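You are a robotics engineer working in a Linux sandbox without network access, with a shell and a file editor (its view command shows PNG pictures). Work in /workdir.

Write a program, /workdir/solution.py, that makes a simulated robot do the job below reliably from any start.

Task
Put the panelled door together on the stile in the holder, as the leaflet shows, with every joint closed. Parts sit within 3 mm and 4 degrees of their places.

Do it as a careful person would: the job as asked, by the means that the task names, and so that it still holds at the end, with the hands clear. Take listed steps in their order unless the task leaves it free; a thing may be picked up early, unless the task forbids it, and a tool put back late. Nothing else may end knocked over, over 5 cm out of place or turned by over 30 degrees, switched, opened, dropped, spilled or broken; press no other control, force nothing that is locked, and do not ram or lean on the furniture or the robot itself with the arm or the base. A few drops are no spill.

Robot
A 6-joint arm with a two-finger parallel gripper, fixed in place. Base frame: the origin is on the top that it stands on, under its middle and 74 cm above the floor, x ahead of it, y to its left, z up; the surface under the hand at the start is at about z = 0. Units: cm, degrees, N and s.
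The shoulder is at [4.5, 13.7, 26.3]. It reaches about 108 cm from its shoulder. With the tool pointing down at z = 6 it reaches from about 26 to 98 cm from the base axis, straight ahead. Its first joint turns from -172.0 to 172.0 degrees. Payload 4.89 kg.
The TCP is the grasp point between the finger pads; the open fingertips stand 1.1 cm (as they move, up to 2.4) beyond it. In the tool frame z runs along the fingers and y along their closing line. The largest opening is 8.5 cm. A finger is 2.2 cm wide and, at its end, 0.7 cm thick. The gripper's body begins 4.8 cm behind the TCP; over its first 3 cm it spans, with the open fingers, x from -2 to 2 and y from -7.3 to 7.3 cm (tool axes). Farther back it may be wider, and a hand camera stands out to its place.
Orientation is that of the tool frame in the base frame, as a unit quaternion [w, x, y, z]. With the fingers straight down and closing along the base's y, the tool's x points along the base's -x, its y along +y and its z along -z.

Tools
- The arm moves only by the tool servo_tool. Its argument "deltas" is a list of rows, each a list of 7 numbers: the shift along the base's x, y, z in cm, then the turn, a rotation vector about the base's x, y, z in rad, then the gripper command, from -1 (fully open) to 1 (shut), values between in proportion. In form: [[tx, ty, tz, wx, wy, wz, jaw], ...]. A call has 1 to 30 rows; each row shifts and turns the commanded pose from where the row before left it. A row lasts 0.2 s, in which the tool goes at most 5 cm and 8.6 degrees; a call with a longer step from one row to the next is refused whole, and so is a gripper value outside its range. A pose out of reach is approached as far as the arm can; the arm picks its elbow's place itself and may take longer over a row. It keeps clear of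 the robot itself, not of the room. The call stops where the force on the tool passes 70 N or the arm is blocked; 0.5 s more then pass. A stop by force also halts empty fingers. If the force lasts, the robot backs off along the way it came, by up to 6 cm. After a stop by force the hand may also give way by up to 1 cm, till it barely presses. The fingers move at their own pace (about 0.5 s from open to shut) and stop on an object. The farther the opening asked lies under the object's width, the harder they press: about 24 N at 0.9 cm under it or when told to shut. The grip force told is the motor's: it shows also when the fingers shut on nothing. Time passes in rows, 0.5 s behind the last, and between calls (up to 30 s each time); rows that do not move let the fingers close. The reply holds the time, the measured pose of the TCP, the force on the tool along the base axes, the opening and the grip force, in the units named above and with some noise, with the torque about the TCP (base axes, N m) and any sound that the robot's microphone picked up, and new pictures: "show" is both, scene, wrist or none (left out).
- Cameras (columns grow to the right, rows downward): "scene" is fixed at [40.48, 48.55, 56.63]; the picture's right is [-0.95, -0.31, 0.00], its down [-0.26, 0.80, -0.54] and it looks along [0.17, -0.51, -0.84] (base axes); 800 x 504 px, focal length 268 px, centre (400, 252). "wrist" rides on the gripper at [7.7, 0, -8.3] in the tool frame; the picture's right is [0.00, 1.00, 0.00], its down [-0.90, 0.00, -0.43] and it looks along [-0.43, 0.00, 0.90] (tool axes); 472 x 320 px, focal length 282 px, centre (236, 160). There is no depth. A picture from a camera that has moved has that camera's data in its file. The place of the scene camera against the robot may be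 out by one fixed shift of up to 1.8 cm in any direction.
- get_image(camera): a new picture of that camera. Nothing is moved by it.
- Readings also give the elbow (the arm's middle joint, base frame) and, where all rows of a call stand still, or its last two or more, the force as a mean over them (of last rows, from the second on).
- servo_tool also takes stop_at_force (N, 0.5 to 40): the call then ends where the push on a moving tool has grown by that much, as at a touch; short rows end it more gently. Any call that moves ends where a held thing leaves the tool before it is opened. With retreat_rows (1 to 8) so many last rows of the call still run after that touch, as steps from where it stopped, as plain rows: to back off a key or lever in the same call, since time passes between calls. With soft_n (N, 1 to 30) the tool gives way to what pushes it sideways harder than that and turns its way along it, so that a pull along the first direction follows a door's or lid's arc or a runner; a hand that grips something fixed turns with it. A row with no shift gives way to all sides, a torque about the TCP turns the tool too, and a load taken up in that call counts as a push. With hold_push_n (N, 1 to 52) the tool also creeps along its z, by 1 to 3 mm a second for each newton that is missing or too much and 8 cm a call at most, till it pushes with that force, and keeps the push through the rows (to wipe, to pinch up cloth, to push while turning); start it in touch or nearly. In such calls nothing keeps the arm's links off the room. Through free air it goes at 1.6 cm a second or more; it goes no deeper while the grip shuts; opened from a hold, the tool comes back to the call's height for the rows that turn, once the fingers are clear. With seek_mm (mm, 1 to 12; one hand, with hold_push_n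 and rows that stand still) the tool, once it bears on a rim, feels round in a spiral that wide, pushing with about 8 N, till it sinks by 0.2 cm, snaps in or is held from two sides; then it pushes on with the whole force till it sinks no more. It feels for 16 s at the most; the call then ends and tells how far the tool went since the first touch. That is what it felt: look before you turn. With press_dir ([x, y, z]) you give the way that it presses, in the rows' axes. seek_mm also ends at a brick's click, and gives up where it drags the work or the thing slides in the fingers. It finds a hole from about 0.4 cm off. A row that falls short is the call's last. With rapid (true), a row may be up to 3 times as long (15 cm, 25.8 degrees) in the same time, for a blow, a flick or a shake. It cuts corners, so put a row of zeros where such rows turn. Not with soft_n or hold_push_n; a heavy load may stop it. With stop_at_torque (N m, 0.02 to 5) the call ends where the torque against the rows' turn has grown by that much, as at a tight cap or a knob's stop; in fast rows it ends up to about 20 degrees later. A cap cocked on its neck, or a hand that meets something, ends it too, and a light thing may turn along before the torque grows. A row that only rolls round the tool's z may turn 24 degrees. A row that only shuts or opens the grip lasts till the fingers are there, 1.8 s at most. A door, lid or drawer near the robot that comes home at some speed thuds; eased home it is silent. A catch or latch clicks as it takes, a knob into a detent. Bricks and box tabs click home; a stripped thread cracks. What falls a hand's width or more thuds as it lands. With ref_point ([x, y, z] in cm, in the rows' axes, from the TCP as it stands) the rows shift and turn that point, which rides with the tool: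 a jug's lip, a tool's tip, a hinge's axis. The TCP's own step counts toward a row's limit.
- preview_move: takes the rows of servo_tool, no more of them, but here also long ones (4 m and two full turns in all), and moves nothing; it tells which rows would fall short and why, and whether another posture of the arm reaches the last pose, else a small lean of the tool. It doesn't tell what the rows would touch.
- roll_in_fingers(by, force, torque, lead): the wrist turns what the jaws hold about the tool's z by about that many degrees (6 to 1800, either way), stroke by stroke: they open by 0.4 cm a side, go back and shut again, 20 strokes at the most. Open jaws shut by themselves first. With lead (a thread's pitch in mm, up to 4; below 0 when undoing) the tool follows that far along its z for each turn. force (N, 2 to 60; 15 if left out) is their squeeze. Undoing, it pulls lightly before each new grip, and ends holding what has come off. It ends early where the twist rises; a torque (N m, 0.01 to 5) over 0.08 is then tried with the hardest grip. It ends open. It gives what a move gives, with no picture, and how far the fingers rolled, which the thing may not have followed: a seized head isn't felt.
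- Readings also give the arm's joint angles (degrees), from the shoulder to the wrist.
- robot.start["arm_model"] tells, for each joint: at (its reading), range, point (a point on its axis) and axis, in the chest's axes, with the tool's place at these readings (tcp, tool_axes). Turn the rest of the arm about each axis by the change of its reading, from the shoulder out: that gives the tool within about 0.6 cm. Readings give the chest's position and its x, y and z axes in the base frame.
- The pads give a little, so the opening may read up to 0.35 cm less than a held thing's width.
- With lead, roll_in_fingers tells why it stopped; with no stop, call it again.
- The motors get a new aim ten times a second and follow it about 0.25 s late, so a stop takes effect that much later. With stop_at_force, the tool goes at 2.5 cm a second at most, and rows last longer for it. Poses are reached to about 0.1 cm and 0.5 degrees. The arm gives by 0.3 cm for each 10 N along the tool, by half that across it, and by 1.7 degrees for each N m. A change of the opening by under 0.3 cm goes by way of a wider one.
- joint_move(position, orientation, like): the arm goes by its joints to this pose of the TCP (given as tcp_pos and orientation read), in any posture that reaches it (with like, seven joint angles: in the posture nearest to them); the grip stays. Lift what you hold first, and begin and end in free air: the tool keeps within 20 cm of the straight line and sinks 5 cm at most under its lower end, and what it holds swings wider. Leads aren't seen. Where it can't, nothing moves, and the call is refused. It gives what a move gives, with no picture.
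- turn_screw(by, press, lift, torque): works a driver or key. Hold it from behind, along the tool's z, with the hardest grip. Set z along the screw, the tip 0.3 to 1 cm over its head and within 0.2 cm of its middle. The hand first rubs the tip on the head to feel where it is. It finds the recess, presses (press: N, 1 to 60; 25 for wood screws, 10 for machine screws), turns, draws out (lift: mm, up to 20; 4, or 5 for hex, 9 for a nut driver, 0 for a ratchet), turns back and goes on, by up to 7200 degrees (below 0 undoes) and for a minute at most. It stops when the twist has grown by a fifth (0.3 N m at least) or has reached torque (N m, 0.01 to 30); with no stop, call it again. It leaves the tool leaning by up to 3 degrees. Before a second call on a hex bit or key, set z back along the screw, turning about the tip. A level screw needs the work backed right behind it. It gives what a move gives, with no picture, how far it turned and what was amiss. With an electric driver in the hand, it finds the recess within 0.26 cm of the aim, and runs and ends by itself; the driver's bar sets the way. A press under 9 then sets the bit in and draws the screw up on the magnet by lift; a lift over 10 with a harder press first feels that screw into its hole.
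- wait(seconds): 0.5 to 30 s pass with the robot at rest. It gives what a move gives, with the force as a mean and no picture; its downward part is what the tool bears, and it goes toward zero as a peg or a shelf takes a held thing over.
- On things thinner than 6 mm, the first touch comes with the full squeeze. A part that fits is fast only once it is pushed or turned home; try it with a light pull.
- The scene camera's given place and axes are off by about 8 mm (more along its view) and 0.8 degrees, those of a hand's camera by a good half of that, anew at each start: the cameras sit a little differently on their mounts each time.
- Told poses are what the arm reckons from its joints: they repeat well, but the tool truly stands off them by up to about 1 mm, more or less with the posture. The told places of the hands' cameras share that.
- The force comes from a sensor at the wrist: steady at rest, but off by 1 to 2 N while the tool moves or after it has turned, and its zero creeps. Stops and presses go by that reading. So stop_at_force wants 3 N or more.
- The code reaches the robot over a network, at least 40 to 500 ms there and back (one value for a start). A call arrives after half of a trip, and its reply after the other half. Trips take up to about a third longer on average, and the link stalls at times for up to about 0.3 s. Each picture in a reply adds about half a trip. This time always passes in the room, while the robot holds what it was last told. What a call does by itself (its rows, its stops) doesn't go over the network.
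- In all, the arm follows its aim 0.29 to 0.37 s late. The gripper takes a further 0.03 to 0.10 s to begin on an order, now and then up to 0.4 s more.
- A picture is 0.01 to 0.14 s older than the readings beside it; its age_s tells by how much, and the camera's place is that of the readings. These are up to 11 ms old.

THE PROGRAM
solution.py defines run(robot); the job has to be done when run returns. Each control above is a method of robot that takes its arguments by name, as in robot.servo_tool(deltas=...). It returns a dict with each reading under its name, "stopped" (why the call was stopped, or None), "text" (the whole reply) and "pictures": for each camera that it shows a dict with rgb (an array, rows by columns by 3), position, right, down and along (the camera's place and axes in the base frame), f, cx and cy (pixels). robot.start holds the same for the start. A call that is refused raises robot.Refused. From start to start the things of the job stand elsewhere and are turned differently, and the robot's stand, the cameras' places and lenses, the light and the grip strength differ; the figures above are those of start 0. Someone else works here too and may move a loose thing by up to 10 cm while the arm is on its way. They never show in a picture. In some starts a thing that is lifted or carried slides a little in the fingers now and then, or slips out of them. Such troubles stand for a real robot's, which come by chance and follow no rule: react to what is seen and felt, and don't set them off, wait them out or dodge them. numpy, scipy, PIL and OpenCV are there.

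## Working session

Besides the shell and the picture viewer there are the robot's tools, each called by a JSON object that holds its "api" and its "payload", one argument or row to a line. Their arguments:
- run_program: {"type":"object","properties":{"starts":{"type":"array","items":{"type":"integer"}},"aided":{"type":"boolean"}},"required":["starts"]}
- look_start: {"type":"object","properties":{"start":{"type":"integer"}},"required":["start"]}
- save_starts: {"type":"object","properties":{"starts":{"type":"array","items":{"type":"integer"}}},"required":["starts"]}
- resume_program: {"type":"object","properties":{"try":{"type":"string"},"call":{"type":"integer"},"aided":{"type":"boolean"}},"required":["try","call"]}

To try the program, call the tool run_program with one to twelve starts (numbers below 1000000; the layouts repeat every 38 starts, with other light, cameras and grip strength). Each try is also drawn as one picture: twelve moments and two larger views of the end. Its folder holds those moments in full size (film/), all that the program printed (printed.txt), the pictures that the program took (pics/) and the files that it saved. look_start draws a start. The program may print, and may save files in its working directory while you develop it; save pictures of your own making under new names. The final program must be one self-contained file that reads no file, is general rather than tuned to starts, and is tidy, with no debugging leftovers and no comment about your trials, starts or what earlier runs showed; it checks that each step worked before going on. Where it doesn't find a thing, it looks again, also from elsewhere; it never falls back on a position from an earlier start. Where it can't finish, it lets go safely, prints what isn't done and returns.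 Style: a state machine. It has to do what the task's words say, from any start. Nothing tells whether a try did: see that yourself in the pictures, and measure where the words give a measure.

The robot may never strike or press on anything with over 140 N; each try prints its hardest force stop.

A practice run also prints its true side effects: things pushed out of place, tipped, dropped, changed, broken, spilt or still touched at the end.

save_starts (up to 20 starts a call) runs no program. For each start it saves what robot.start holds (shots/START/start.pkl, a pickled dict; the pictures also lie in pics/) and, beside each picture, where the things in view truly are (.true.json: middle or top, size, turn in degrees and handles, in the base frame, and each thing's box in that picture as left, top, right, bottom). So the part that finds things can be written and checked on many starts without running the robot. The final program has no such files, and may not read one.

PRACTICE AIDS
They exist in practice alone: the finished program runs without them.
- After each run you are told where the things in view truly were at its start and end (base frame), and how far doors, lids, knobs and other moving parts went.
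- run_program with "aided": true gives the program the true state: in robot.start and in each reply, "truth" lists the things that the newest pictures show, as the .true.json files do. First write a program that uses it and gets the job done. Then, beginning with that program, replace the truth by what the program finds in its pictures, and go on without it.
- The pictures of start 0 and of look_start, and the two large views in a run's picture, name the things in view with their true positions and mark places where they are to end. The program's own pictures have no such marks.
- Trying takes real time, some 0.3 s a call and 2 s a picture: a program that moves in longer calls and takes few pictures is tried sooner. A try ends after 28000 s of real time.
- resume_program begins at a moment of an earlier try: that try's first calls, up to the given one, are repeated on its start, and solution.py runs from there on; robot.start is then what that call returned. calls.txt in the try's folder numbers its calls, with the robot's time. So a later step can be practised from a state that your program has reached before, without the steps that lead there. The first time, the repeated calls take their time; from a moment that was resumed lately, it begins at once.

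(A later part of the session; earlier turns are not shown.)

```bash
cd /workdir && cat src/d_arm.py src/e_vision.py src/f_find.py
```

```text
# ---------------------------------------------------------------------------------------------
# Moving the arm
# ---------------------------------------------------------------------------------------------

SENSOR_BACK = 14.0
FELL_SHORT = "the arm does not reach its pose"


def between(start, end, pace):
    """Poses, one a row, on the straight way from start to end."""
    step = step_between(start, end)
    count = 1 + int(max(np.linalg.norm(step[:3]) / pace, np.linalg.norm(step[3:]) / min(0.1, pace / 12)))
    return [stepped(start, step * (row + 1) / count) for row in range(count)]


def eased(count):
    """Shares of a move for so many rows, starting and ending gently."""
    speeds = np.minimum(np.minimum(np.arange(count), np.arange(count)[::-1]) + 1, 3)
    return np.cumsum(speeds) / speeds.sum()


class Arm:
    """Sends rows to the robot and keeps track of the commanded pose and the last reading."""

    def __init__(self, robot):
        self.robot = robot
        self.kinematics = Kinematics(robot.start)
        self.reading = robot.start
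        self.aim = self.tool
        self.jaw = -1.0

    @property
    def tool(self):
        return pose(Rotation.from_quat(np.roll(self.reading["orientation"], -1)).as_matrix(), self.reading["tcp_pos"])

    @property
    def joints(self):
        return np.delete(np.array(self.reading["joint angles"], float), 2)

    @property
    def gap(self):
        return self.reading["finger_gap"]

    @property
    def sensor(self):
        return apply(self.tool, -SENSOR_BACK * UP)

    @property
    def force(self):
        return np.array(self.reading.get("mean force", self.reading["wrist_force"]))

    @property
    def torque(self):
        """The torque (N cm) about the wrist's sensor, where the force reading's drift does not enter it."""
        return 100 * np.array(self.reading["moment"]) + np.cross(SENSOR_BACK * self.tool[:3, 2], self.reading["wrist_force"])

    def send(self, poses, **options):
        """Goes through the poses, one a row. Returns why the arm stopped short, or None."""
        for first in range(0, len(poses), 30):
            chunk = list(poses[first:first + 30])
            rows = [[*step_between(a, b).tolist(), self.jaw] for a, b in zip([self.aim] + chunk, chunk)]
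            try:
                self.reading = self.robot.servo_tool(deltas=rows, **options)
            except self.robot.Refused as refusal:
                raise Trouble(f"a move was refused: {refusal}") from refusal
            stopped = self.reading["stopped"] or (FELL_SHORT if "out of reach" in self.reading["text"] else None)
            self.aim = self.tool if stopped else chunk[-1]
            if stopped:
                return stopped
        return None

    def line(self, goal, pace=2.0, rest=0, **options):
        """Goes straight to a pose at so many cm a row. Returns why the arm stopped short, or None."""
        return self.send(between(self.aim, goal, pace) + [goal] * rest, **options)

    def touch(self, shift, force, pace):
        """Shifts the tool till it meets something, which it then rests against. Returns whether it did."""
        start, way = self.aim, unit(shift)
        stopped = self.line(shifted(start, shift), pace, stop_at_force=force)
        if stopped:
            self.aim = shifted(start, way * np.dot(self.tool[:3, 3] - start[:3, 3], way))
        return bool(stopped)

    def wipe(self, goal, force):
        """Goes to a pose, but for its height, while pressing down."""
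        for _ in range(20):
            rows = between(self.aim, shifted(goal, (self.aim[2, 3] - goal[2, 3]) * UP), 0.3)
            stopped = self.send(rows[:30], hold_push_n=force, press_dir=[0, 0, -1])
            self.aim = shifted(self.aim, (self.tool[2, 3] - self.aim[2, 3]) * UP)
            if len(rows) <= 30 and not stopped:
                break

    def follow(self, route, pace):
        """Goes through joint waypoints. Returns why the arm stopped short, or None."""
        rows = []
        for a, b in zip(route, route[1:]):
            for count in itertools.count(1 + int(np.abs(b - a).max() / (2.2 * pace))):
                tools = self.kinematics.chain(a + np.outer(np.r_[0, eased(count)], b - a))[0]
                steps = np.array([step_between(*pair) for pair in zip(tools, tools[1:])])
                if np.linalg.norm(steps.reshape(-1, 2, 3) * [[1], [34]], axis=2).max() < pace:
                    rows.extend(tools[1:])
                    break
        stopped = self.send(between(self.aim, rows[0], pace) + rows[1:] + rows[-1:])
        return stopped or (FELL_SHORT if np.abs(self.joints - route[-1]).max() > 15 else None)

    def set_gap(self, gap):
        self.jaw = float(np.clip(1 - 2 * gap / FULL_GAP, -1, 1))

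    def open_to(self, gap):
        before = self.jaw
        self.set_gap(gap)
        if self.jaw != before:
            self.send([self.aim] * 4)

    def relax(self):
        """Lets the tool give way till nothing strains it."""
        self.send([self.aim] * 8, soft_n=2)
        self.aim = self.tool


# ---------------------------------------------------------------------------------------------
# Pictures
# ---------------------------------------------------------------------------------------------

GAMMA = 2.2
ON_TABLE = np.eye(6)[[0, 1, 5]]


class View:
    """A picture, with the place from which it was taken."""

    def __init__(self, picture, mount=np.eye(4), screens=()):
        self.rgb = np.asarray(picture["rgb"], np.float32)
        self.told = pose(axes_from(picture["along"], np.asarray(picture["right"])), picture["position"])
        self.camera = self.told @ mount
        self.focal = picture["f"]
        self.centre = np.array([picture["cx"], picture["cy"]]) - 0.5
        self.screens = list(screens)

    @property
    def eye(self):
        return self.camera[:3, 3]

    def relative_to(self, tool):
        """The same picture with its told place given in the tool's frame, and nothing counted as hidden."""
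        view = copy.copy(self)
        view.camera = view.told = inverse(tool) @ self.told
        view.screens = []
        return view

    def project(self, points, camera=None):
        local = apply(inverse(self.camera if camera is None else camera), points)
        return self.centre + self.focal * local[..., :2] / np.maximum(local[..., 2:], 1e-3)

    def on_plane(self, pixels, height):
        """Where the rays through pixels meet a level plane."""
        flat = (np.asarray(pixels, float) - self.centre) / self.focal
        rays = flat @ self.camera[:3, :2].T + self.camera[:3, 2]
        return self.eye + rays * (height - self.eye[2]) / np.minimum(rays[..., 2:], -1e-3)

    def frames(self, points, border=3):
        pixels = self.project(points)
        return ((pixels > border) & (pixels < np.array(self.rgb.shape[1::-1]) - 1 - border)).all(-1)

    def shows(self, points, screens=(), border=3):
        visible = self.frames(points, border)
        for screen in [*self.screens, *screens]:
            visible &= ~screen.hides(points, self.eye)
        return visible

    def open_pixels(self, screens):
        """A mask of the pixels through which the bench is seen past the fingers and the screens."""
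        return self.shows(self.on_plane(np.indices(self.rgb.shape[1::-1]).T, 0), screens)

    def at(self, pixels):
        """Colours at a 2-D array of pixel positions."""
        if not pixels.size:
            return np.zeros((*pixels.shape[:2], 3))
        return cv2.remap(self.rgb, pixels.astype(np.float32), None, cv2.INTER_LINEAR, borderMode=cv2.BORDER_REPLICATE)

    def colours(self, points):
        return self.at(self.project(points)[None])[0]


def lightness(colours):
    return np.log(colours[..., 0] + 12)


def is_wood(colours):
    red, green, blue = np.moveaxis(colours + 2, -1, 0)
    return (red > 1.25 * blue) & (red > green) & (green > 1.08 * blue)


def find_rectangles(view, half, height, around, radius, count=6, cell=0.3):
    """Poses of light, wood-coloured level rectangles of a given size, the most distinct first."""
    span = np.arange(-radius - half[0], radius + half[0], cell)
    grid = np.stack(np.broadcast_arrays(around[0] + span, around[1] + span[:, None], height), -1)
    colours, shown = view.at(view.project(grid)), view.frames(grid)
    light = cv2.GaussianBlur(lightness(colours), (0, 0), 1.1)
    slope = np.dstack(np.gradient(light)[::-1]) * shown[..., None]
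    slope /= np.maximum(np.linalg.norm(slope, axis=-1, keepdims=True), 0.06)
    layers = np.dstack([slope, is_wood(colours) & shown]).astype(np.float32)
    size, middle = (len(span), len(span)), (len(span) - 1) / 2
    long, short = (int(round(h / cell)) for h in half)
    best, best_angle = np.zeros(size, np.float32), np.zeros(size)
    for angle in np.arange(0, 180, 1.5 if half[0] > 10 else 4):
        warp = cv2.getRotationMatrix2D((middle, middle), angle, 1)
        sx, sy, wood = cv2.split(cv2.warpAffine(layers, warp, size))
        cos, sin, _ = heading(angle).astype(np.float32)
        ends = cv2.blur(cos * sx + sin * sy, (1, 2 * short - 1))
        flanks = cv2.blur(cos * sy - sin * sx, (2 * long - 1, 1))
        sides = np.array([np.roll(ends, long, 1), -np.roll(ends, -long, 1),
                          np.roll(flanks, short, 0), -np.roll(flanks, -short, 0)])
        score = (0.7 * sides.mean(0) + 0.3 * sides.min(0)) * cv2.blur(wood, (2 * long - 1, 2 * short - 1))
        score = cv2.warpAffine(score, warp, size, flags=cv2.INTER_LINEAR | cv2.WARP_INVERSE_MAP)
        best_angle[score > best] = angle
        best = np.maximum(best, score)
    best[np.linalg.norm(grid[..., :2] - around[:2], axis=-1) > radius] = 0
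    found = []
    while len(found) < count and best.max() > 0.25:
        row, column = np.unravel_index(best.argmax(), size)
        found.append((float(best[row, column]), pose(rotation(UP, best_angle[row, column]), grid[row, column])))
        cv2.circle(best, (int(column), int(row)), int(2.5 / cell), 0, -1)
    return found


class Match:
    """The visible edge points of a shape, and the steps in a picture within reach pixels across each of them.

    An edge of a "lit" shape is a step from light to dark on its upper faces; else it is any change of colour.
    """

    def __init__(self, view, shape, frame, reach, screens=(), lit=True):
        edges = shape.edges
        points, faces = apply(frame, edges["point"]), edges["facing"] @ frame[:3, :3].T
        keep = ((unit(view.eye - points) * faces).sum(1) > 0.1) & view.shows(points, [*screens, *shape.at(frame)])
        if lit and shape.boxes:
            keep &= faces[:, 2] > 0.7
        self.view, self.edges, self.reach = view, edges[keep], reach
        points, faces, outward = points[keep], faces[keep], self.edges["outward"] @ frame[:3, :3].T
        self.pixels = view.project(points)
        tangents = unit(view.project(points + 0.02 * np.cross(faces, outward)) - self.pixels)
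        self.normals = tangents[:, ::-1] * [1, -1]
        self.normals *= np.sign(((view.project(points + 0.02 * outward) - self.pixels) * self.normals).sum(1))[:, None]
        offsets = np.arange(-reach - 3, reach + 3.1, 0.5)
        across = self.pixels[:, None] + self.normals[:, None] * offsets[:, None]
        colours = np.mean([view.at(across + tangents[:, None] * t) for t in (-1.2, 0, 1.2)], 0) + 12
        contrast, drop = (-2 * gaussian_filter1d(tone, 1.5, axis=1, order=1) for tone in (np.log(colours), colours ** GAMMA))
        contrast, drop = (step[..., 0] if lit else np.abs(step).mean(-1) for step in (contrast, drop))
        self.strength = np.tanh(np.maximum(contrast, 0) / 0.15)
        peak = (drop >= np.roll(drop, 1, 1)) & (drop > np.roll(drop, -1, 1)) & (np.abs(offsets) <= reach)
        peak &= drop >= 0.4 * lit * (drop * peak).max(1, keepdims=True)
        merit = np.where(peak & (contrast > 0.035), np.minimum(contrast, 0.12) * (1 - 0.5 * np.abs(offsets) / reach), 0)
        best, rows = np.clip(merit.argmax(1), 1, len(offsets) - 2), np.arange(len(points))
        before, top, after = drop[rows, best - 1], drop[rows, best], drop[rows, best + 1]
        self.offsets = offsets[best] + 0.25 * (before - after) / np.minimum(before - 2 * top + after, -1e-9)
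        self.found = merit.max(1) > 0

    def shifts(self, frame, camera=None):
        """By how many pixels the edge points move across their edges if the shape or the camera stands otherwise."""
        return ((self.view.project(apply(frame, self.edges["point"]), camera) - self.pixels) * self.normals).sum(1)

    def errors(self, frame, camera=None):
        return (self.shifts(frame, camera) - self.offsets)[self.found]


def vote(views, shape, frame, spans, screens=(), lit=True, reach=20):
    """The pose within +/- spans (three rows of shift and turn) at which a shape's edges meet the most contrast."""
    grid = np.array(list(itertools.product(np.linspace(-1, 1, 23), repeat=3)), np.float32)
    score = -0.5 * np.abs(grid).sum(1)
    for view in views:
        match = Match(view, shape, frame, reach, screens, lit)
        rates = np.array([10 * match.shifts(stepped(frame, span / 10)) for span in spans], np.float32)
        columns = np.clip(2 * (grid @ rates + reach + 3) + 0.5, 0, match.strength.shape[1] - 1).astype(int)
        score += match.strength[np.arange(len(match.edges)), columns].sum(1)
    return stepped(frame, grid[score.argmax()] @ spans)


def fit(views, shape, frame, freedom=ON_TABLE, reaches=(9, 4, 2), screens=(), lit=True):
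    """Moves a pose along the given freedoms till the shape's edges lie on those in the pictures.

    Returns the pose, the share of the visible edges that the pictures bear out, and how many sides were in view.
    """
    stiffness = 0.3 * np.linalg.norm(freedom * [1, 1, 1, 8, 8, 8], axis=1)
    for reach in reaches:
        matches = [Match(view, shape, frame, reach, screens, lit) for view in views]

        def errors(amounts):
            moved = stepped(frame, amounts @ freedom)
            return np.concatenate([match.errors(moved) for match in matches] + [amounts * stiffness])

        amounts = least_squares(errors, np.zeros(len(freedom)), loss="cauchy", f_scale=reach / 5, max_nfev=15).x
        frame = stepped(frame, amounts @ freedom)
    sides = np.concatenate([match.edges["side"] for match in matches])
    borne_out = np.concatenate([m.edges["side"][m.found][np.abs(m.errors(frame)) < 1.1] for m in matches])
    shares = [(borne_out == side).sum() / count for side, count in enumerate(np.bincount(sides)) if count >= 3]
    return frame, float(np.mean(shares)) if shares else 0.0, len(shares)


def search(maps, judge, edges, start, spans, count=6000):
    """Tries random poses within +/- spans of a start, then more and more closely round the best of them.

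    maps pairs views with an array of their size; judge scores its values just inside and outside the edges.
    Returns the best pose and its score.
    """
    random = np.random.default_rng(0)
    frames = np.tile(start, (count, 1, 1))
    for share, margin in ((1, 1.0), (0.25, 0.8), (0.15, 0.6), (0.1, 0.45), (0.05, 0.35), (0.025, 0.3), (0.012, 0.3)):
        frames = stepped(frames, random.uniform(-share, share, (len(frames), len(spans))) @ spans)
        pairs = edges["point"] + np.multiply.outer([-margin, margin], edges["outward"])
        points = pairs[:, None] @ frames[:, :3, :3].transpose(0, 2, 1) + frames[:, None, :3, 3]
        score = np.zeros(len(frames))
        for view, values in maps:
            pixels = np.clip(view.project(points) + 1.5, 0, np.array(values.shape[::-1]) + 1).astype(int)
            inside, outside = np.pad(values, 1, constant_values=np.nan)[pixels[..., 1], pixels[..., 0]]
            score += np.nan_to_num(judge(inside, outside)).mean(1) / len(maps)
        frames = np.repeat(frames[np.argsort(-score)[:50]], 25, axis=0)
    return frames[0], score.max()


# ---------------------------------------------------------------------------------------------
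# Finding things in pictures
# ---------------------------------------------------------------------------------------------

FLAT = rotation(EX, 90)
LIES = {  # shape: (half size of the upper face, its height, the part's possible axes) for each way to lie
    STILE: [((17.5, 2), 2, [FLAT]), ((17.5, 1), 4, [np.eye(3), rotation(EX, 180)])],
    RAIL: [((6, 2), 2, [rotation(UP, 90) @ FLAT]), ((6, 1), 4, [rotation(EY, -90)])],
}


def calibrate(views, tools, shape, frame):
    """How the wrist camera truly sits, and the holder's pose, from views of the holder and the open fingers."""
    riding, fingers = [view.relative_to(tool) for view, tool in zip(views, tools)], np.eye(4)
    for span in (1.1, 0.5):
        fingers = vote(riding, FINGERS, fingers, span * np.eye(6)[:3], reach=int(45 * span))
    mount = inverse(fingers @ riding[0].told) @ riding[0].told
    for reach in (14, 7, 3, 2, 2):
        for view in views + riding:
            view.camera = view.told @ mount
        holder = [Match(view, shape, frame, reach) for view in views]
        pads = [(Match(view, FINGERS, np.eye(4), min(reach, 3)), np.eye(4)) for view in riding]

        def errors(x):
            camera, moved = stepped(mount, x[:6]), stepped(frame, np.r_[x[6:9], 0, 0, x[9]])
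            pairs = [(match, moved) for match in holder] + pads
            return np.concatenate([m.errors(at, m.view.told @ camera) for m, at in pairs] + [x])

        x = least_squares(errors, np.zeros(10), loss="cauchy", f_scale=reach / 5, max_nfev=15).x
        mount, frame = stepped(mount, x[:6]), stepped(frame, np.r_[x[6:9], 0, 0, x[9]])
    return mount, frame


def best_first(found):
    return [frame for _, frame in sorted(found, key=lambda item: -item[0])]


def find_lying(view, shape, screens):
    """Poses of the parts of one shape that lie on the bench, the best borne out first."""
    found = []
    for half, height, ways in LIES[shape]:
        for score, top in find_rectangles(view, half, height, view.on_plane(view.centre, 0), 42):
            if score > 0.42 and all(solid.distance(top[:3, 3] - UP) > 0 for solid in screens):
                asides = (0, 0.7, -0.7, 1.4, -1.4) if half[1] < 2 else (0,)
                guesses = [top @ pose(axes, [0, aside, -height / 2]) for axes in ways for aside in asides]
                fits = [fit([view], shape, guess, reaches=(4, 2, 2), screens=screens) for guess in guesses]
                found += [(support + 0.03 * sides, frame) for frame, support, sides in fits if support > 0.8 and sides >= 4]
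    return best_first(found)


def find_leaning(views, shape, screens):
    """Poses of parts of one shape that lie anyhow, as on top of something, the best borne out first."""
    maps = [(view, np.where(view.open_pixels(()), lightness(view.rgb), np.nan)) for view in views]
    guesses, tried, found = [], [], []
    for view, (half, height, ways) in itertools.product(views, LIES[shape]):
        for score, top in find_rectangles(view, half, height + 1, view.on_plane(view.centre, 0), 36, count=10):
            unexplained = view.shows(apply(top, np.outer(np.linspace(-half[0], half[0], 9), EX)), screens).mean()
            guesses.append((score + 0.3 * unexplained, top @ pose(ways[0], -height / 2 * UP), view.eye))
    for _, guess, eye in sorted(guesses, key=lambda item: -item[0]):
        seeing = [pair for pair in maps if pair[0].frames(guess[:3, 3], 25)]
        if len(seeing) < 2 or len(tried) > 11 or any(np.abs(guess - other).max() < 0.9 for other in tried):
            continue
        tried.append(guess)
        edges = shape.edges[shape.edges["facing"] @ guess[2, :3] > 0.7][::2]
        spans = np.diag([1.5, 1.5, 0, 0.35, 0.35, 0.1])
        spans[2, :3] = 2.5 * unit(eye - guess[:3, 3])
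        frame, _ = search(seeing, lambda inside, outside: np.tanh(4 * (inside - outside)), edges, guess, spans)
        frame, support, _ = fit([view for view, _ in seeing], shape, frame, np.eye(6), (3, 2, 2), screens)
        debug("leaning", shape.name, len(seeing), support, frame[:3, 3], frame[2, :3])
        if support > 0.65:
            found.append((support, frame))
    return best_first(found)


def tints(view, percentile):
    """The red, green and blue of a picture as multiples of its usual colour."""
    rgb = cv2.GaussianBlur(view.rgb, (0, 0), 1) + 4
    return np.moveaxis(rgb / np.percentile(rgb[::4, ::4], percentile, axis=(0, 1)), -1, 0)


def walnut(view):
    red, green, _ = tints(view, 50)
    return (red > 1.26 * green) & (green < 1.0) & (red > 0.25)


def paper(view):
    red, _, blue = tints(view, 40)
    return (blue > 1.45) & (blue > 0.85 * red)


def find_board(maps, half, start, spans, count=6000):
    """The pose of a thin rectangle that covers just the ones of the maps, and how well it does."""
    edges = np.concatenate(outline(np.zeros(3), half[0] * EX, half[2] * UP))[2::4]
    return search(maps, lambda inside, outside: 1.5 * inside - 0.5 - 0.6 * (outside == 1), edges, start, spans, count)


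def walnut_places(views, screens, height, allowed):
    """The middles of the patches of walnut colour that the screens do not explain, the largest first."""
    points = np.zeros((0, 3))
    for view in views:
        mask = (walnut(view) & view.open_pixels(screens)).astype(np.uint8)
        mask = cv2.morphologyEx(mask, cv2.MORPH_OPEN, np.ones((5, 5)))
        points = np.vstack([points, view.on_plane(np.argwhere(mask[::6, ::6])[:, ::-1] * 6, height)])
    points, places = points[allowed(points)], []
    while len(places) < 3 and len(points) > 5:
        crowd = max(KDTree(points).query_ball_point(points, 12), key=len)
        if len(crowd) > 5:
            places.append(points[crowd].mean(0))
        points = np.delete(points, crowd, axis=0)
    return places


def find_racked(views, shape, rack, screens):
    """The pose of a panel that stands in the rack, or None."""
    maps = [(view, 1.0 * (walnut(view) & view.open_pixels(screens))) for view in views]
    frame, score = find_board(maps, shape.boxes[0].half, shifted(rack, PANEL_IN_RACK * UP), ON_TABLE * [9, 9, 0, 0, 0, 1.6])
    frame = vote(views, shape, frame, ON_TABLE * [1.2, 1.2, 0, 0, 0, 0.15], lit=False)
    frame, support, sides = fit(views, shape, frame, reaches=(2, 1.5), lit=False)
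    debug("panel", shape.name, score, support, sides)
    return frame if score > 0.3 and support > 0.55 and sides >= 3 else None


def find_fallen(views, shape, place, screens):
    """The pose of a panel that lies or leans near a place, or None."""
    maps = [(view, np.where(view.open_pixels(screens), walnut(view), np.where(walnut(view), 0.5, np.nan)))
            for view in views if view.frames(place, 30)]
    if len(maps) < 2:
        return None
    frame, score = find_board(maps, shape.boxes[0].half, pose(FLAT, place + 2 * UP), np.diag([4, 4, 4, 0.7, 0.7, 1.6]), 20000)
    debug("fallen", shape.name, len(maps), score, frame[:3, 3], frame[2, :3])
    return frame if score > 0.3 and frame[2, 3] > -0.5 else None


def shows_groove(view, frame, outward, along, screens):
    """Whether a part's narrow face is banded by a groove; None if the picture leaves it in doubt."""
    across, offsets = np.cross(outward, along), np.r_[-0.65, np.linspace(-0.3, 0.3, 7), 0.65]
    line = 2 * outward + np.outer(np.linspace(-5, 5, 25), along)
    line = line[view.shows(apply(frame, line - 0.8 * across), screens) & view.shows(apply(frame, line + 0.8 * across), screens)]
    if len(line) < 10:
        return None
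    light = np.array([np.median(lightness(view.colours(apply(frame, line + offset * across)))) for offset in offsets])
    banding = np.ptp(light - np.interp(offsets, offsets[[0, -1]], light[[0, -1]]))
    debug("groove", frame[:3, 3], len(line), banding)
    return None if 0.17 < banding < 0.33 else bool(banding > 0.25)


def mortise_side(view, frame):
    """Above 0 if a stile's middle mortise shows as a dark patch at +x in its groove, below 0 if at -x."""
    eye = apply(inverse(frame), view.eye)

    def light(start, end):
        x = np.linspace(start, end, 12)
        x += (eye[0] - x) * GROOVE_DEPTH / (eye[2] - 2 + GROOVE_DEPTH)
        mouth = [(at, y * np.sign(eye[1]), 2) for at in x for y in (0, 0.1, 0.2)]
        return lightness(view.colours(apply(frame, mouth))).mean()

    def darkness(x):
        return min(light(x - 2.3, x - 1.4) - light(x - 1, x), light(x + 1.4, x + 2.3) - light(x, x + 1))

    return darkness(MIDDLE_MORTISE) - darkness(-MIDDLE_MORTISE)
```

```bash
cd /workdir && cat src/g_bench.py src/h_hand.py
```

```text
# ---------------------------------------------------------------------------------------------
# What is known about the bench
# ---------------------------------------------------------------------------------------------

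HALF_TURN = {name: pose(rotation(axis, 180)) for name, axis in zip("xyz", np.eye(3))}
KIT = {STILE: 2, RAIL: 3, LONG_PANEL: 1, SHORT_PANEL: 1}
BENCH_TOP = (65, 40)
BACKSTOP_GAP = 0.6


@dataclass(eq=False)
class Part:
    """A rail's grooves are noted by side (+1 or -1 along its x); a part is "read" once its frame is certain,
    and "askew" if it leans or lies on something."""
    shape: Shape
    pose: np.ndarray
    askew: bool = False
    read: bool = False
    grooves: dict = field(default_factory=dict)

    @property
    def place(self):
        return self.pose[:3, 3]

    @property
    def boxes(self):
        return self.shape.at(self.pose)

    @property
    def up(self):
        """The direction in the part's own frame, along one of its axes, that points most nearly upward."""
        return np.round(upright(self.pose)[2])

    @property
    def lies_flat(self):
        return bool(self.up[1])

    @property
    def half_height(self):
        return max(np.abs(self.up) @ solid.half for solid in self.shape.boxes)


class Bench:
    """The holder's frame has x along the holder and y toward the robot's side; the door's x points to the short panel."""

    def __init__(self):
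        self.holder = self.door = self.leaflet = self.rack = None
        self.loose = []
        self.fitted = {}
        self.surveyed = False

    def set_holder(self, frame):
        facing_robot = np.dot(frame[:2, 1], frame[:2, 3]) < 0
        self.holder = frame if facing_robot else frame @ HALF_TURN["z"]

    def point(self, *places):
        return apply(self.holder, places)

    def carries(self, points, margin=0.0):
        """Which of the points are over the bench top."""
        return (np.abs(apply(inverse(self.holder), points)[..., :2]) < np.subtract(BENCH_TOP, margin)).all(-1)

    def loose_of(self, shape):
        return [part for part in self.loose if part.shape is shape]

    def missing(self, shape):
        """Whether a part of this shape has yet to be found."""
        return sum(part.shape is shape for part in [*self.loose, *self.fitted.values()]) < KIT[shape]

    def solids(self, without=None):
        """The boxes of everything that has been found on the bench."""
        boxes = HOLDER.at(self.holder)
        for part in [*self.loose, *self.fitted.values()]:
            boxes += part.boxes if part is not without else []
        if self.rack is not None:
            boxes.append(RACK.placed(self.rack))
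        if self.leaflet is not None:
            boxes += [board.placed(self.leaflet) for board in LEAFLET]
        return boxes

    def gaps(self, part, frames):
        """How far each sphere of a part would be from all other things, and from the bench's edge, in each pose."""
        frames, spheres = np.asarray(frames), part.shape.filling
        points = spheres[:, :3] @ frames[:, :3, :3].transpose(0, 2, 1) + frames[:, None, :3, 3]
        to_edge = (BENCH_TOP - np.abs(apply(inverse(self.holder), points)[..., :2])).min(-1)
        return np.min([to_edge] + [solid.distance(points) for solid in self.solids(part) + STAND], axis=0) - spheres[:, 3]

    def resting(self, part, place, turn=0):
        """The pose of a part that rests on the bench at a place, the same way up as now."""
        return pose(rotation(UP, turn) @ upright(part.pose), [*place[:2], self.holder[2, 3] + part.half_height])

    def free_spots(self, part, room, turn):
        """Poses in which a part would rest with so much room round it, turned by up to so much; the nearest first."""
        trials = np.random.default_rng(0).uniform((-50, -32, -turn), (50, 32, turn), (1500, 3))
        spots = np.array([self.resting(part, apply(self.holder, [x, y, 0]), angle) for x, y, angle in trials])
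        return sorted(spots[self.gaps(part, spots).min(1) > room], key=lambda spot: np.linalg.norm(spot[:3, 3] - part.place))

    def can_slide(self, part, start, end):
        """Whether a part can slide straight from one pose to another without running into anything."""
        overlap = np.maximum(0.2 - self.gaps(part, [start] + between(start, end, 1.5)), 0).sum(1)
        return (overlap <= 1.3 * np.minimum.accumulate(overlap) + 0.1).all()

    def backstops(self, panel):
        """Poses in which a flat panel has its lower edge just before a side of the holder or of the rack."""
        spots = []
        for block, angle in itertools.product([*HOLDER.at(self.holder), RACK.placed(self.rack)], range(0, 360, 90)):
            out, aside = heading(angle), heading(angle + 90)
            reach = np.abs(aside) @ block.half - 4
            for shift in np.linspace(-reach, reach, max(1 + int(reach), 0)):
                place = (np.abs(out) @ block.half + PANEL_HEIGHT / 2 + BACKSTOP_GAP) * out + shift * aside
                spots.append(block.pose @ pose(axes_from(out, aside), place + (0.7 - block.half[2]) * UP))
        return [spot for spot, gaps in zip(spots, self.gaps(panel, spots)) if gaps.min() > 0.2]

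    def obstacles(self, without=None):
        """What the arm keeps off: the bench, the things on it, and the unseen room behind them."""
        boxes = [box([0, 0, -50], [300, 300, 50])]
        if self.holder is None:
            return boxes
        unseen = [box([0, -89, 0], [300, 50, 300])]
        if self.leaflet is None:
            unseen.append(box([0, -28, 0], [70, 20, 27]))
        if not self.surveyed:
            unseen.append(box([0, 0, 0], [70, 40, 16]))
        return boxes + self.solids(without) + [space.placed(self.holder) for space in unseen]


# ---------------------------------------------------------------------------------------------
# The hand: looking, taking, carrying and letting go
# ---------------------------------------------------------------------------------------------

APPROACH = 7.5


@dataclass
class Grasp:
    """The tool's pose and the side that it comes from, in a part's frame; and the part's width between the fingers."""
    pose: np.ndarray
    side: np.ndarray
    width: float
    cost: float

    @property
    def opening(self):
        return max(self.width + 1.0, 3.0)


@dataclass
class Plan:
    """How a part is taken and where it is set, with the arm's posture at both places."""
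    grasp: Grasp
    goal: np.ndarray
    taking: int
    setting: int
    cost: float


def grasps_for(part, depths, leans, shifts):
    """Grasps from above across a part, the hand leaning along its length; the earlier choices are preferred."""
    up, length = part.up, UP if part.shape is RAIL else EX
    width = 2 * max(abs(np.cross(up, length) @ solid.half) for solid in part.shape.boxes)
    result = []
    for choices in itertools.product(enumerate(depths), enumerate(leans), enumerate(shifts)) if 0 < width < 5 else ():
        ranks, (depth, lean, shift) = zip(*choices)
        cos, sin, _ = heading(lean)
        height = part.half_height - depth + fingertip(width) * cos + 1.1 * abs(sin)
        cost = sum(ranks) + 9 * ranks[0] + (shift / 3) ** 2
        for ahead in (length, -length):
            place = height * up + shift * length - 1.3 * sin * ahead
            result.append(Grasp(pose(axes_from(sin * ahead - cos * up, ahead), place), up, width, cost))
    return result


def pressing(point, up, ahead, lean, gap):
    """The tool pose in which the fingertips' lowest edge is at a point, with the hand leaning by so many degrees."""
    cos, sin, _ = heading(lean)
    return pose(axes_from(sin * ahead - cos * up, ahead), point) @ pose(place=(1.1 * np.sign(lean), 0, -fingertip(gap)))


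class Hand:
    def __init__(self, robot, bench):
        self.robot, self.bench, self.arm = robot, bench, Arm(robot)
        self.mount = np.eye(4)
        self.held = None
        self.hold = np.eye(4)
        self.held_gap = 0.0
        self.tried = []

    def planner(self, gap=None, without=None, loaded=True):
        load = self.held.shape.at(self.hold) if self.held and loaded else ()
        return Planner(self.arm.kinematics, self.bench.obstacles(without), self.arm.gap if gap is None else gap, load)

    def check(self, stopped):
        """Raises Trouble if the held part is gone or a move stopped short."""
        if self.held and abs(self.arm.gap - self.held_gap) > 0.5:
            name, self.held = self.held.shape.name, None
            raise Trouble(f"the {name} slipped out of the fingers")
        if stopped:
            raise Trouble(stopped)

    def go(self, goal, posture=1):
        """Takes the tool to a pose along a free path, which is planned afresh if the arm cannot follow it."""
        planner = self.planner()
        joints = planner.kinematics.solve(goal, posture)[0]
        for margin in (2.0, 3.5, 0.8):
            route = None if np.isnan(joints[0]) else planner.path(self.arm.joints, joints, margin)
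            stopped = FELL_SHORT if route is None else self.arm.follow(route, pace=3.5 if self.held else 4.2)
            if stopped != FELL_SHORT:
                break
        self.check(stopped)

    def slide(self, goal, pace=1.5, **options):
        """A straight move that must not meet anything."""
        self.check(self.arm.line(goal, pace, **options))

    def shift(self, by, pace=1.5, **options):
        self.slide(shifted(self.arm.aim, by), pace, **options)

    def touch(self, shift, force, pace=0.12):
        """A slow straight move that ends at a touch. Returns whether there was one."""
        touched = self.arm.touch(shift, force, pace)
        self.check(None)
        return touched

    def settle(self, goal):
        """Goes to a near pose in free air, and trims the command till the readings agree with it."""
        self.slide(goal, rest=1)
        for _ in range(2):
            error = step_between(self.arm.tool, goal)
            if np.linalg.norm(error[:3]) > 1 or np.linalg.norm(error[3:]) > 0.05:
                raise Trouble(FELL_SHORT)
            if np.linalg.norm(error[:3]) < 0.03 and np.linalg.norm(error[3:]) < 0.002:
                break
            self.slide(stepped(self.arm.aim, error), rest=1)

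    def picture(self):
        tool, gap = self.arm.tool, self.arm.gap
        fingers = [box([0, side * (gap / 2 + 1), fingertip(gap) - 5], [1.2, 1, 5.1]).placed(tool) for side in (1, -1)]
        return View(self.robot.get_image(camera="wrist")["pictures"]["wrist"], self.mount, fingers)

    def look(self, points, eyes):
        """A wrist picture of all the points, from the first of the camera places that the arm can take, or None."""
        points = np.asarray(points, float)
        aims = np.array(list(itertools.product(range(0, 360, 15), (0, -10, 10, -18, 18), (0, -14, 14))))
        turns = Rotation.from_euler("ZXY", aims, degrees=True).as_matrix()
        self.arm.open_to(FULL_GAP)
        planner = self.planner()
        for eye in eyes:
            cameras = np.tile(pose(place=eye), (len(aims), 1, 1))
            cameras[:, :3, :3] = axes_from(points.mean(0) - eye, heading(7)) @ turns
            local = np.einsum("nji,kj->nki", cameras[:, :3, :3], points - eye)
            x, y = np.abs(local[..., 0] / local[..., 2]), local[..., 1] / local[..., 2]
            framed = ((x < 0.8) & (np.abs(y) < 0.53) & ((y < 0.17) | (x < 0.29))).all(1)
            if not framed.any():
                continue
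            tools = cameras[framed] @ inverse(CAMERA_IN_TOOL)
            joints, room = planner.rate(tools)
            cost = travel(self.arm.joints, joints) + np.abs(aims[framed, 1:]).sum(1) - 6 * np.minimum(room, 4)
            for index in sorted(np.flatnonzero(room > 1.5), key=cost.__getitem__)[:2]:
                if planner.path(self.arm.joints, joints[index]) is not None:
                    self.go(tools[index])
                    return self.picture()
        return None

    def plan_transfer(self, part, grasps, goals, stroke, start=None):
        """The best Plan to take a part and to lower it over a stroke (from, to) above one of the goals, or None."""
        if not grasps:
            return None
        planner = self.planner(grasps[0].opening, without=part)
        start = part.pose if start is None else start
        picks = np.array([start @ grasp.pose for grasp in grasps])
        pick_joints, pick_room = planner.rate_strokes(picks, [APPROACH * UP, APPROACH * start[:3, :3] @ grasps[0].side])
        options = [(index, goal) for index in np.flatnonzero(pick_room >= 0) for goal in goals]
        if not options:
            return None
        chosen = [index for index, _ in options]
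        places = np.array([shifted(goal, stroke[1] * UP) @ grasps[index].pose for index, goal in options])
        joints, room = planner.rate_strokes(places, [(stroke[0] - stroke[1]) * UP, -5 * places[:, :3, 2]])
        cost = np.array([grasps[index].cost for index in chosen]) + travel(pick_joints[chosen], joints) / 60
        cost += strain(joints) + strain(pick_joints[chosen])
        for tried in self.tried:
            cost += 1.5 * (np.abs(picks[chosen] - tried)[:, :3] * [1, 1, 1, 0.02] < 0.1).all((1, 2))
        cost[(room < 0) | (places[:, 2, 2] > 0.05)] = np.inf
        best = cost.argmin()
        index, goal = options[best]
        plan = Plan(grasps[index], goal, np.sign(pick_joints[index, 4]), np.sign(joints[best, 4]), cost[best])
        return plan if np.isfinite(plan.cost) else None

    def take(self, part, plan):
        """Looks once more at a lying part from just above, grips it and lifts it."""
        grasp, lying = plan.grasp, part.shape in LIES and not part.askew
        up = part.pose[:3, :3] @ grasp.side
        self.tried.append(part.pose @ grasp.pose)
        self.arm.open_to(FULL_GAP if lying else grasp.opening)
        self.go(shifted(part.pose @ grasp.pose, APPROACH * up), plan.taking)
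        if lying:
            self.confirm(part, self.picture())
        goal = part.pose @ grasp.pose
        self.arm.open_to(grasp.opening)
        self.settle(shifted(goal, (2.5 if part.shape in LIES else 6) * up))
        self.shift(np.dot(goal[:3, 3] - self.arm.tool[:3, 3], up) * up, pace=0.3, stop_at_force=6)
        self.grip(part, grasp)

    def confirm(self, part, view):
        """Measures a part again in a picture; it must still be about where it was."""
        frame, support, _ = fit([view], part.shape, part.pose, screens=self.bench.solids(part))
        debug("look at", part.shape.name, support, step_between(part.pose, frame) * [1, 1, 1, 57, 57, 57])
        if support < (0.68 if part.shape is RAIL else 0.5):
            raise Trouble(f"the {part.shape.name} is no longer where it was seen")
        part.pose = frame

    def grip(self, part, grasp):
        """Shuts the fingers on the part between them and lifts it."""
        self.arm.open_to(grasp.width + 0.1)
        self.arm.open_to(0)
        debug("gripped", self.arm.gap)
        if not -0.5 < self.arm.gap - grasp.width < 0.25:
            raise Trouble(f"the fingers did not close on the {part.shape.name}")
        error = step_between(inverse(grasp.pose), inverse(self.arm.tool) @ part.pose)
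        self.hold = stepped(inverse(grasp.pose), error * [1, 0, 1, 0, 1, 0])
        self.held, self.held_gap = part, self.arm.gap
        self.bench.loose.remove(part)
        self.shift(2 * UP, pace=0.5)
        self.shift((APPROACH - 2) * UP)

    @property
    def carried(self):
        """The pose of the held part."""
        return self.arm.tool @ self.hold

    def tool_for(self, frame):
        """The tool pose that gives the held part this pose."""
        return frame @ inverse(self.hold)

    def lay(self, frame):
        """Sets the held part down on the bench or in the rack."""
        tool = self.tool_for(frame)
        joints, _ = self.planner(loaded=False).rate_strokes(tool[None], [APPROACH * UP])
        self.go(shifted(tool, APPROACH * UP), -1 if joints[0, 4] < 0 else 1)
        self.settle(shifted(tool, 3.5 * UP))
        self.touch(-5 * UP, 5, pace=0.2)
        self.release(APPROACH)

    def release(self, back=5.0):
        """Opens the fingers a little and draws them back along their length."""
        self.held = None
        self.arm.open_to(self.held_gap + 1.2)
        self.slide(self.arm.aim @ pose(place=-back * UP), pace=1.0)
```

```bash
cd /workdir && cat src/i_survey.py
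```

```text
# ---------------------------------------------------------------------------------------------
# Surveying the bench and reading the parts
# ---------------------------------------------------------------------------------------------

PATCHES = [(0, -8), (30, 4), (0, 13), (-30, 4), (44, 18), (44, -8), (14, 26), (-22, 26), (-20, -22), (-44, -14), (-44, 16)]


def corners(x0, x1, y0, y1, z=0.0):
    return [(x, y, z) for x in (x0, x1) for y in (y0, y1)]


def eyes_over(place, heights):
    """Camera places above a point: straight over it first, then more and more to a side."""
    offsets = [np.zeros(3)] + [reach * heading(angle) for reach in (5, 11, 18, 28) for angle in range(0, 360, 60)]
    return [place * [1, 1, 0] + offset + height * UP for offset in offsets for height in heights]


class Surveyor:
    def __init__(self, hand):
        self.hand, self.arm, self.bench = hand, hand.arm, hand.bench

    def find_holder(self):
        """Finds the holder in the scene picture or, failing that, by turning the hand's camera all round."""
        self.hand.slide(shifted(self.arm.aim, max(40 - self.arm.aim[2, 3], 0) * UP), pace=4)
        lookout = self.arm.aim
        for turn in (None, 0, 65, 130, -65, -130, 180):
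            self.bench.holder = None
            if turn is None:
                view = View(self.hand.robot.get_image(camera="scene")["pictures"]["scene"])
            else:
                goal = lookout @ pose(rotation(UP, turn))
                if self.hand.planner().rate(goal)[1][0] < 0:
                    continue
                self.hand.go(goal)
                view = self.hand.picture()
            for score, top in find_rectangles(view, (20, 3.6), HOLDER_TOP, np.zeros(3), 80, count=1, cell=0.5):
                debug("holder", turn, score)
                if score > 0.5 and self.measure_holder(shifted(top, -HOLDER_TOP * UP)):
                    return
        self.bench.holder = None
        raise Trouble("the holder was not found")

    def measure_holder(self, guess):
        """Confirms the holder from above, and measures it and the wrist camera from several sides."""
        bench = self.bench
        bench.set_holder(guess)
        view = self.hand.look(bench.point(*corners(-25, 25, -10, 10)), eyes_over(guess[:3, 3], (42, 48)))
        found = find_rectangles(view, (20, 3.6), HOLDER_TOP, guess[:3, 3], 15, count=1) if view else []
        if not found or found[0][0] < 0.5:
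            return False
        bench.set_holder(shifted(found[0][1], -HOLDER_TOP * UP))
        views, tools, first = [view], [self.arm.tool], self.arm.aim
        for rolls in ((80, 55, -130, 30), (-80, -55, 130, -30)):
            goals = [turned(first, view.camera[:3, 2], roll, view.eye) for roll in rolls]
            goals = [goal for goal, room in zip(goals, self.hand.planner().rate(goals)[1]) if room > 1.5]
            if goals:
                self.hand.go(goals[0])
                views.append(self.hand.picture())
                tools.append(self.arm.tool)
        for aside in bench.point((-28, 2, 0), (-10, 22, 0), (14, 20, 0), (28, 2, 0)):
            view = self.hand.look(bench.point(*corners(-21, 21, -5, 5, HOLDER_TOP)), eyes_over(aside, (36, 44)))
            if view:
                views.append(view)
                tools.append(self.arm.tool)
        self.hand.mount, frame = calibrate(views, tools, HOLDER, bench.holder)
        bench.set_holder(frame)
        empty, filled = (fit(views, shape, frame, reaches=(2,))[1] for shape in (EMPTY_HOLDER, FILLED_HOLDER))
        debug("calibrated", len(views), frame[:3, 3], empty, filled, step_between(np.eye(4), self.hand.mount))
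        if filled > empty:
            bench.fitted["first stile"] = Part(STILE, shifted(frame, SEAT * UP))
        return max(empty, filled) > 0.75

    def find_leaflet(self):
        """Looks along the back of the bench for the leaflet, which the arm has to keep off."""
        bench = self.bench
        for x in (22, -22, 0, 40, -40):
            points = bench.point(*corners(x - 24, x + 24, -32, -24), *corners(x - 24, x + 24, -32, -24, 27))
            view = self.hand.look(points, eyes_over(bench.point([0.6 * x, 12, 0])[0], (48, 55)))
            if view:
                behind = bench.holder @ pose(rotation(UP, 180), [x, -24, 0])
                page, score = find_board([(view, 1.0 * paper(view))], [21, 0, 14.85], behind @ LEAFLET_PAGE,
                                         ON_TABLE * [22, 22, 0, 0, 0, 0.5])
                debug("leaflet", page[:3, 3], score)
                if score > 0.45:
                    bench.leaflet = page @ inverse(LEAFLET_PAGE)
                    return

    def survey(self):
        """Looks over the bench patch by patch, till all loose parts are found."""
        bench, views = self.bench, []
        before = bench.loose
        if bench.rack is not None:
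            self.look_in_rack()
        bench.loose, bench.surveyed = [part for part in bench.loose if part not in before], False
        for count, (x, y) in enumerate(PATCHES, 1):
            view = self.hand.look(bench.point(*corners(x - 26, x + 26, y - 14, y + 14)),
                                  eyes_over(bench.point([x * 0.8, max(y, 0), 0])[0], (50, 55)))
            if view:
                views.append(view)
                self.note_lying(view, before)
            if count >= 4:
                self.note_panels(views)
                bench.loose = [part for part in bench.loose if part.shape in PANELS or self.agree(views, part)]
                if not any(bench.missing(shape) for shape in KIT):
                    break
        for shape in filter(bench.missing, LIES):
            self.note([self.as_fallen(shape, frame) for frame in find_leaning(views, shape, bench.solids())])
        debug("parts", *[(part.shape.name, part.place.round(1).tolist()) for part in bench.loose])
        bench.surveyed = True

    def note(self, parts):
        """Adds parts that are still missing, if there is room for them where they seem to be."""
        for part in parts:
            if self.bench.missing(part.shape) and self.bench.gaps(part, [part.pose]).min() > -0.7:
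                self.bench.loose.append(part)

    def as_fallen(self, shape, frame):
        """The part that was seen in this pose: it rests on the bench, or is askew if it is higher than that."""
        resting = self.bench.resting(Part(shape, frame), frame[:3, 3])
        return Part(shape, frame, askew=True) if frame[2, 3] > resting[2, 3] + 0.5 else Part(shape, resting)

    def note_lying(self, view, before):
        """Adds the lying parts that a picture shows; one that has not moved keeps what was read of it."""
        for shape in filter(self.bench.missing, LIES):
            for frame in find_lying(view, shape, self.bench.solids()):
                frame[2, 3] += self.bench.holder[2, 3]
                core = apply(frame, shape.boxes[0].spheres()[:, :3])
                same = [part for part in before if part.shape is shape and part.boxes[0].distance(core).max() < -0.7]
                self.note(same[:1] or [Part(shape, frame)])

    def agree(self, views, part):
        """Whether all the pictures together bear out a part that was found in one of them."""
        support = fit(views, part.shape, part.pose, reaches=(3, 2), screens=self.bench.solids(part))[1]
        debug("agree", part.shape.name, support)
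        return support > 0.6

    def note_panels(self, views):
        """Follows up the walnut colour in the pictures: at first it shows the rack, later a panel that has fallen."""
        bench = self.bench
        if bench.rack is None:
            for place in walnut_places(views, bench.solids(), PANEL_IN_RACK, lambda points: bench.carries(points, (10, 18))):
                bench.rack = pose(bench.holder[:3, :3], [*place[:2], bench.holder[2, 3]])
                if self.look_in_rack():
                    return
                bench.rack = None
            return
        for shape in filter(bench.missing, PANELS):
            for place in walnut_places(views, bench.solids(), 1, bench.carries):
                frame = find_fallen(views, shape, place, bench.solids())
                if frame is not None:
                    self.note([self.as_fallen(shape, frame)])

    def look_in_rack(self):
        """Looks down into the rack, where the panels show apart from each other. Returns whether any are there."""
        bench, views = self.bench, []
        bench.loose = [part for part in bench.loose if part.shape in LIES or part.lies_flat or part.askew]
        known = len(bench.loose)
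        for asides in ((5, -5), (8, -8)):
            if any(bench.missing(shape) for shape in PANELS):
                views += filter(None, [self.hand.look(apply(bench.rack, corners(-9, 9, -6, 6, 15)),
                                                      eyes_over(apply(bench.rack, aside * EY), (41, 46))) for aside in asides])
            for shape in filter(bench.missing, PANELS if views else ()):
                frame = find_racked(views, shape, bench.rack, [solid for part in bench.loose[known:] for solid in part.boxes])
                bench.loose += [] if frame is None else [Part(shape, frame)]
        if len(bench.loose) == known + 2:
            bench.rack[:2, 3] = (bench.loose[-1].place + bench.loose[-2].place)[:2] / 2
        return len(bench.loose) > known

    def look_at(self, part, points, eyes):
        """A picture of a part, which must still be where it was; None if the camera cannot get there."""
        view = self.hand.look(apply(part.pose, points), eyes)
        if view is not None:
            self.hand.confirm(part, view)
        return view

    def is_grooved(self, rail, side):
        """Whether an edge of a rail has a groove; None if it cannot be seen."""
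        normal, length, screens = side * rail.pose[:3, 0], rail.pose[:3, 2], self.bench.solids(rail)
        if normal[2] < -0.5:
            return None
        points = np.array([2.05 * side * EX + z * UP for z in np.linspace(-4.5, 4.5, 7)])
        low = apply(rail.pose, points) - 0.8 * UP * rail.lies_flat
        for slopes in np.radians([(45, 38), (30, 52)]) * rail.lies_flat:
            eyes = [rail.place + distance * (np.sin(slope) * normal + np.cos(slope) * UP) + aside * length
                    for slope in slopes for aside in (0, 8, -8) for distance in (21, 17, 26)]
            eyes = [eye for eye in eyes if not any(solid.hides(low, eye).sum() > 2 for solid in screens)]
            view = self.look_at(rail, points * [1, 1, 1.7], eyes)
            grooved = view and shows_groove(view, rail.pose, side * EX, UP, screens)
            if grooved is not None:
                return grooved
        return None

    def read_rails(self):
        """Finds out which edges of the loose rails are grooved, and turns their frames so that +x is one of them."""
        rails = self.bench.loose_of(RAIL)
        edges = [(rail, side) for rail in rails for side in (1, -1)]
        edges.sort(key=lambda edge: (edge[1] * np.dot(edge[0].pose[:3, 0], edge[0].place) > 0, np.linalg.norm(edge[0].place)))
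        for rail, side in edges:
            self.deduce_grooves(rails)
            if side not in rail.grooves:
                grooved = self.is_grooved(rail, side)
                if grooved is not None:
                    rail.grooves[side] = grooved
        self.deduce_grooves(rails)
        for rail in rails:
            if rail.read and not rail.grooves[1]:
                rail.pose, rail.grooves = rail.pose @ HALF_TURN["y"], {1: True, -1: False}
        return rails

    def deduce_grooves(self, rails):
        """Every rail has a groove, and just one of the three has two."""
        plain = sum(False in rail.grooves.values() for rail in rails)
        twin_known = "middle rail" in self.bench.fitted or any(sum(rail.grooves.values()) == 2 for rail in rails)
        for rail in rails:
            if len(rail.grooves) == 1:
                (side, grooved), = rail.grooves.items()
                if not grooved or twin_known or plain == 2:
                    rail.grooves[-side] = not (grooved and twin_known)
            rail.read = len(rail.grooves) == 2

    def read_stile(self, stile):
        """Finds out which way round a stile is, then measures it in a picture that shows both its ends."""
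        stile.read = stile.read or self.orient_stile(stile)
        ends = [(x, y, z) for x in (-19, 19) for y in (-1, 1) for z in (-2, 2)]
        self.look_at(stile, ends, eyes_over(stile.place, (31, 36, 44)))

    def orient_stile(self, stile):
        """Turns a stile's frame so that the groove is at +z and the middle mortise at +x. Returns whether it could."""
        if np.dot(stile.pose[:3, 2], self.bench.holder[:3, 1] + UP) < 0:
            stile.pose = stile.pose @ HALF_TURN["y"]
        for _ in range(1 + stile.lies_flat):
            evidence = 0.0
            for slopes in ((20, 26), (16, 30), (24, 33)):
                length, _, normal = stile.pose[:3, :3].T
                slopes = np.radians(slopes) * stile.lies_flat
                eyes = [stile.place + distance * (np.cos(slope) * normal + np.sin(slope) * UP) + aside * length
                        for slope in slopes for aside in (0, 6, -6, 12, -12) for distance in (24, 20, 30, 38)]
                mouth = apply(stile.pose, [(-5, 0, 2.1), (5, 0, 2.1)])
                eyes = [eye for eye in eyes if not any(s.hides(mouth, eye).any() for s in self.bench.solids(stile))]
                view = self.look_at(stile, [(x, 0, 2) for x in range(-8, 9, 2)], eyes)
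                if not (view and shows_groove(view, stile.pose, UP, EX, self.bench.solids(stile))):
                    break
                evidence += mortise_side(view, stile.pose)
                debug("mortise", evidence, stile.pose[:3, 0])
                if abs(evidence) > 0.08:
                    stile.pose = stile.pose if evidence > 0 else stile.pose @ HALF_TURN["z"]
                    return True
            if stile.lies_flat:
                stile.pose = stile.pose @ HALF_TURN["y"]
        return False
```

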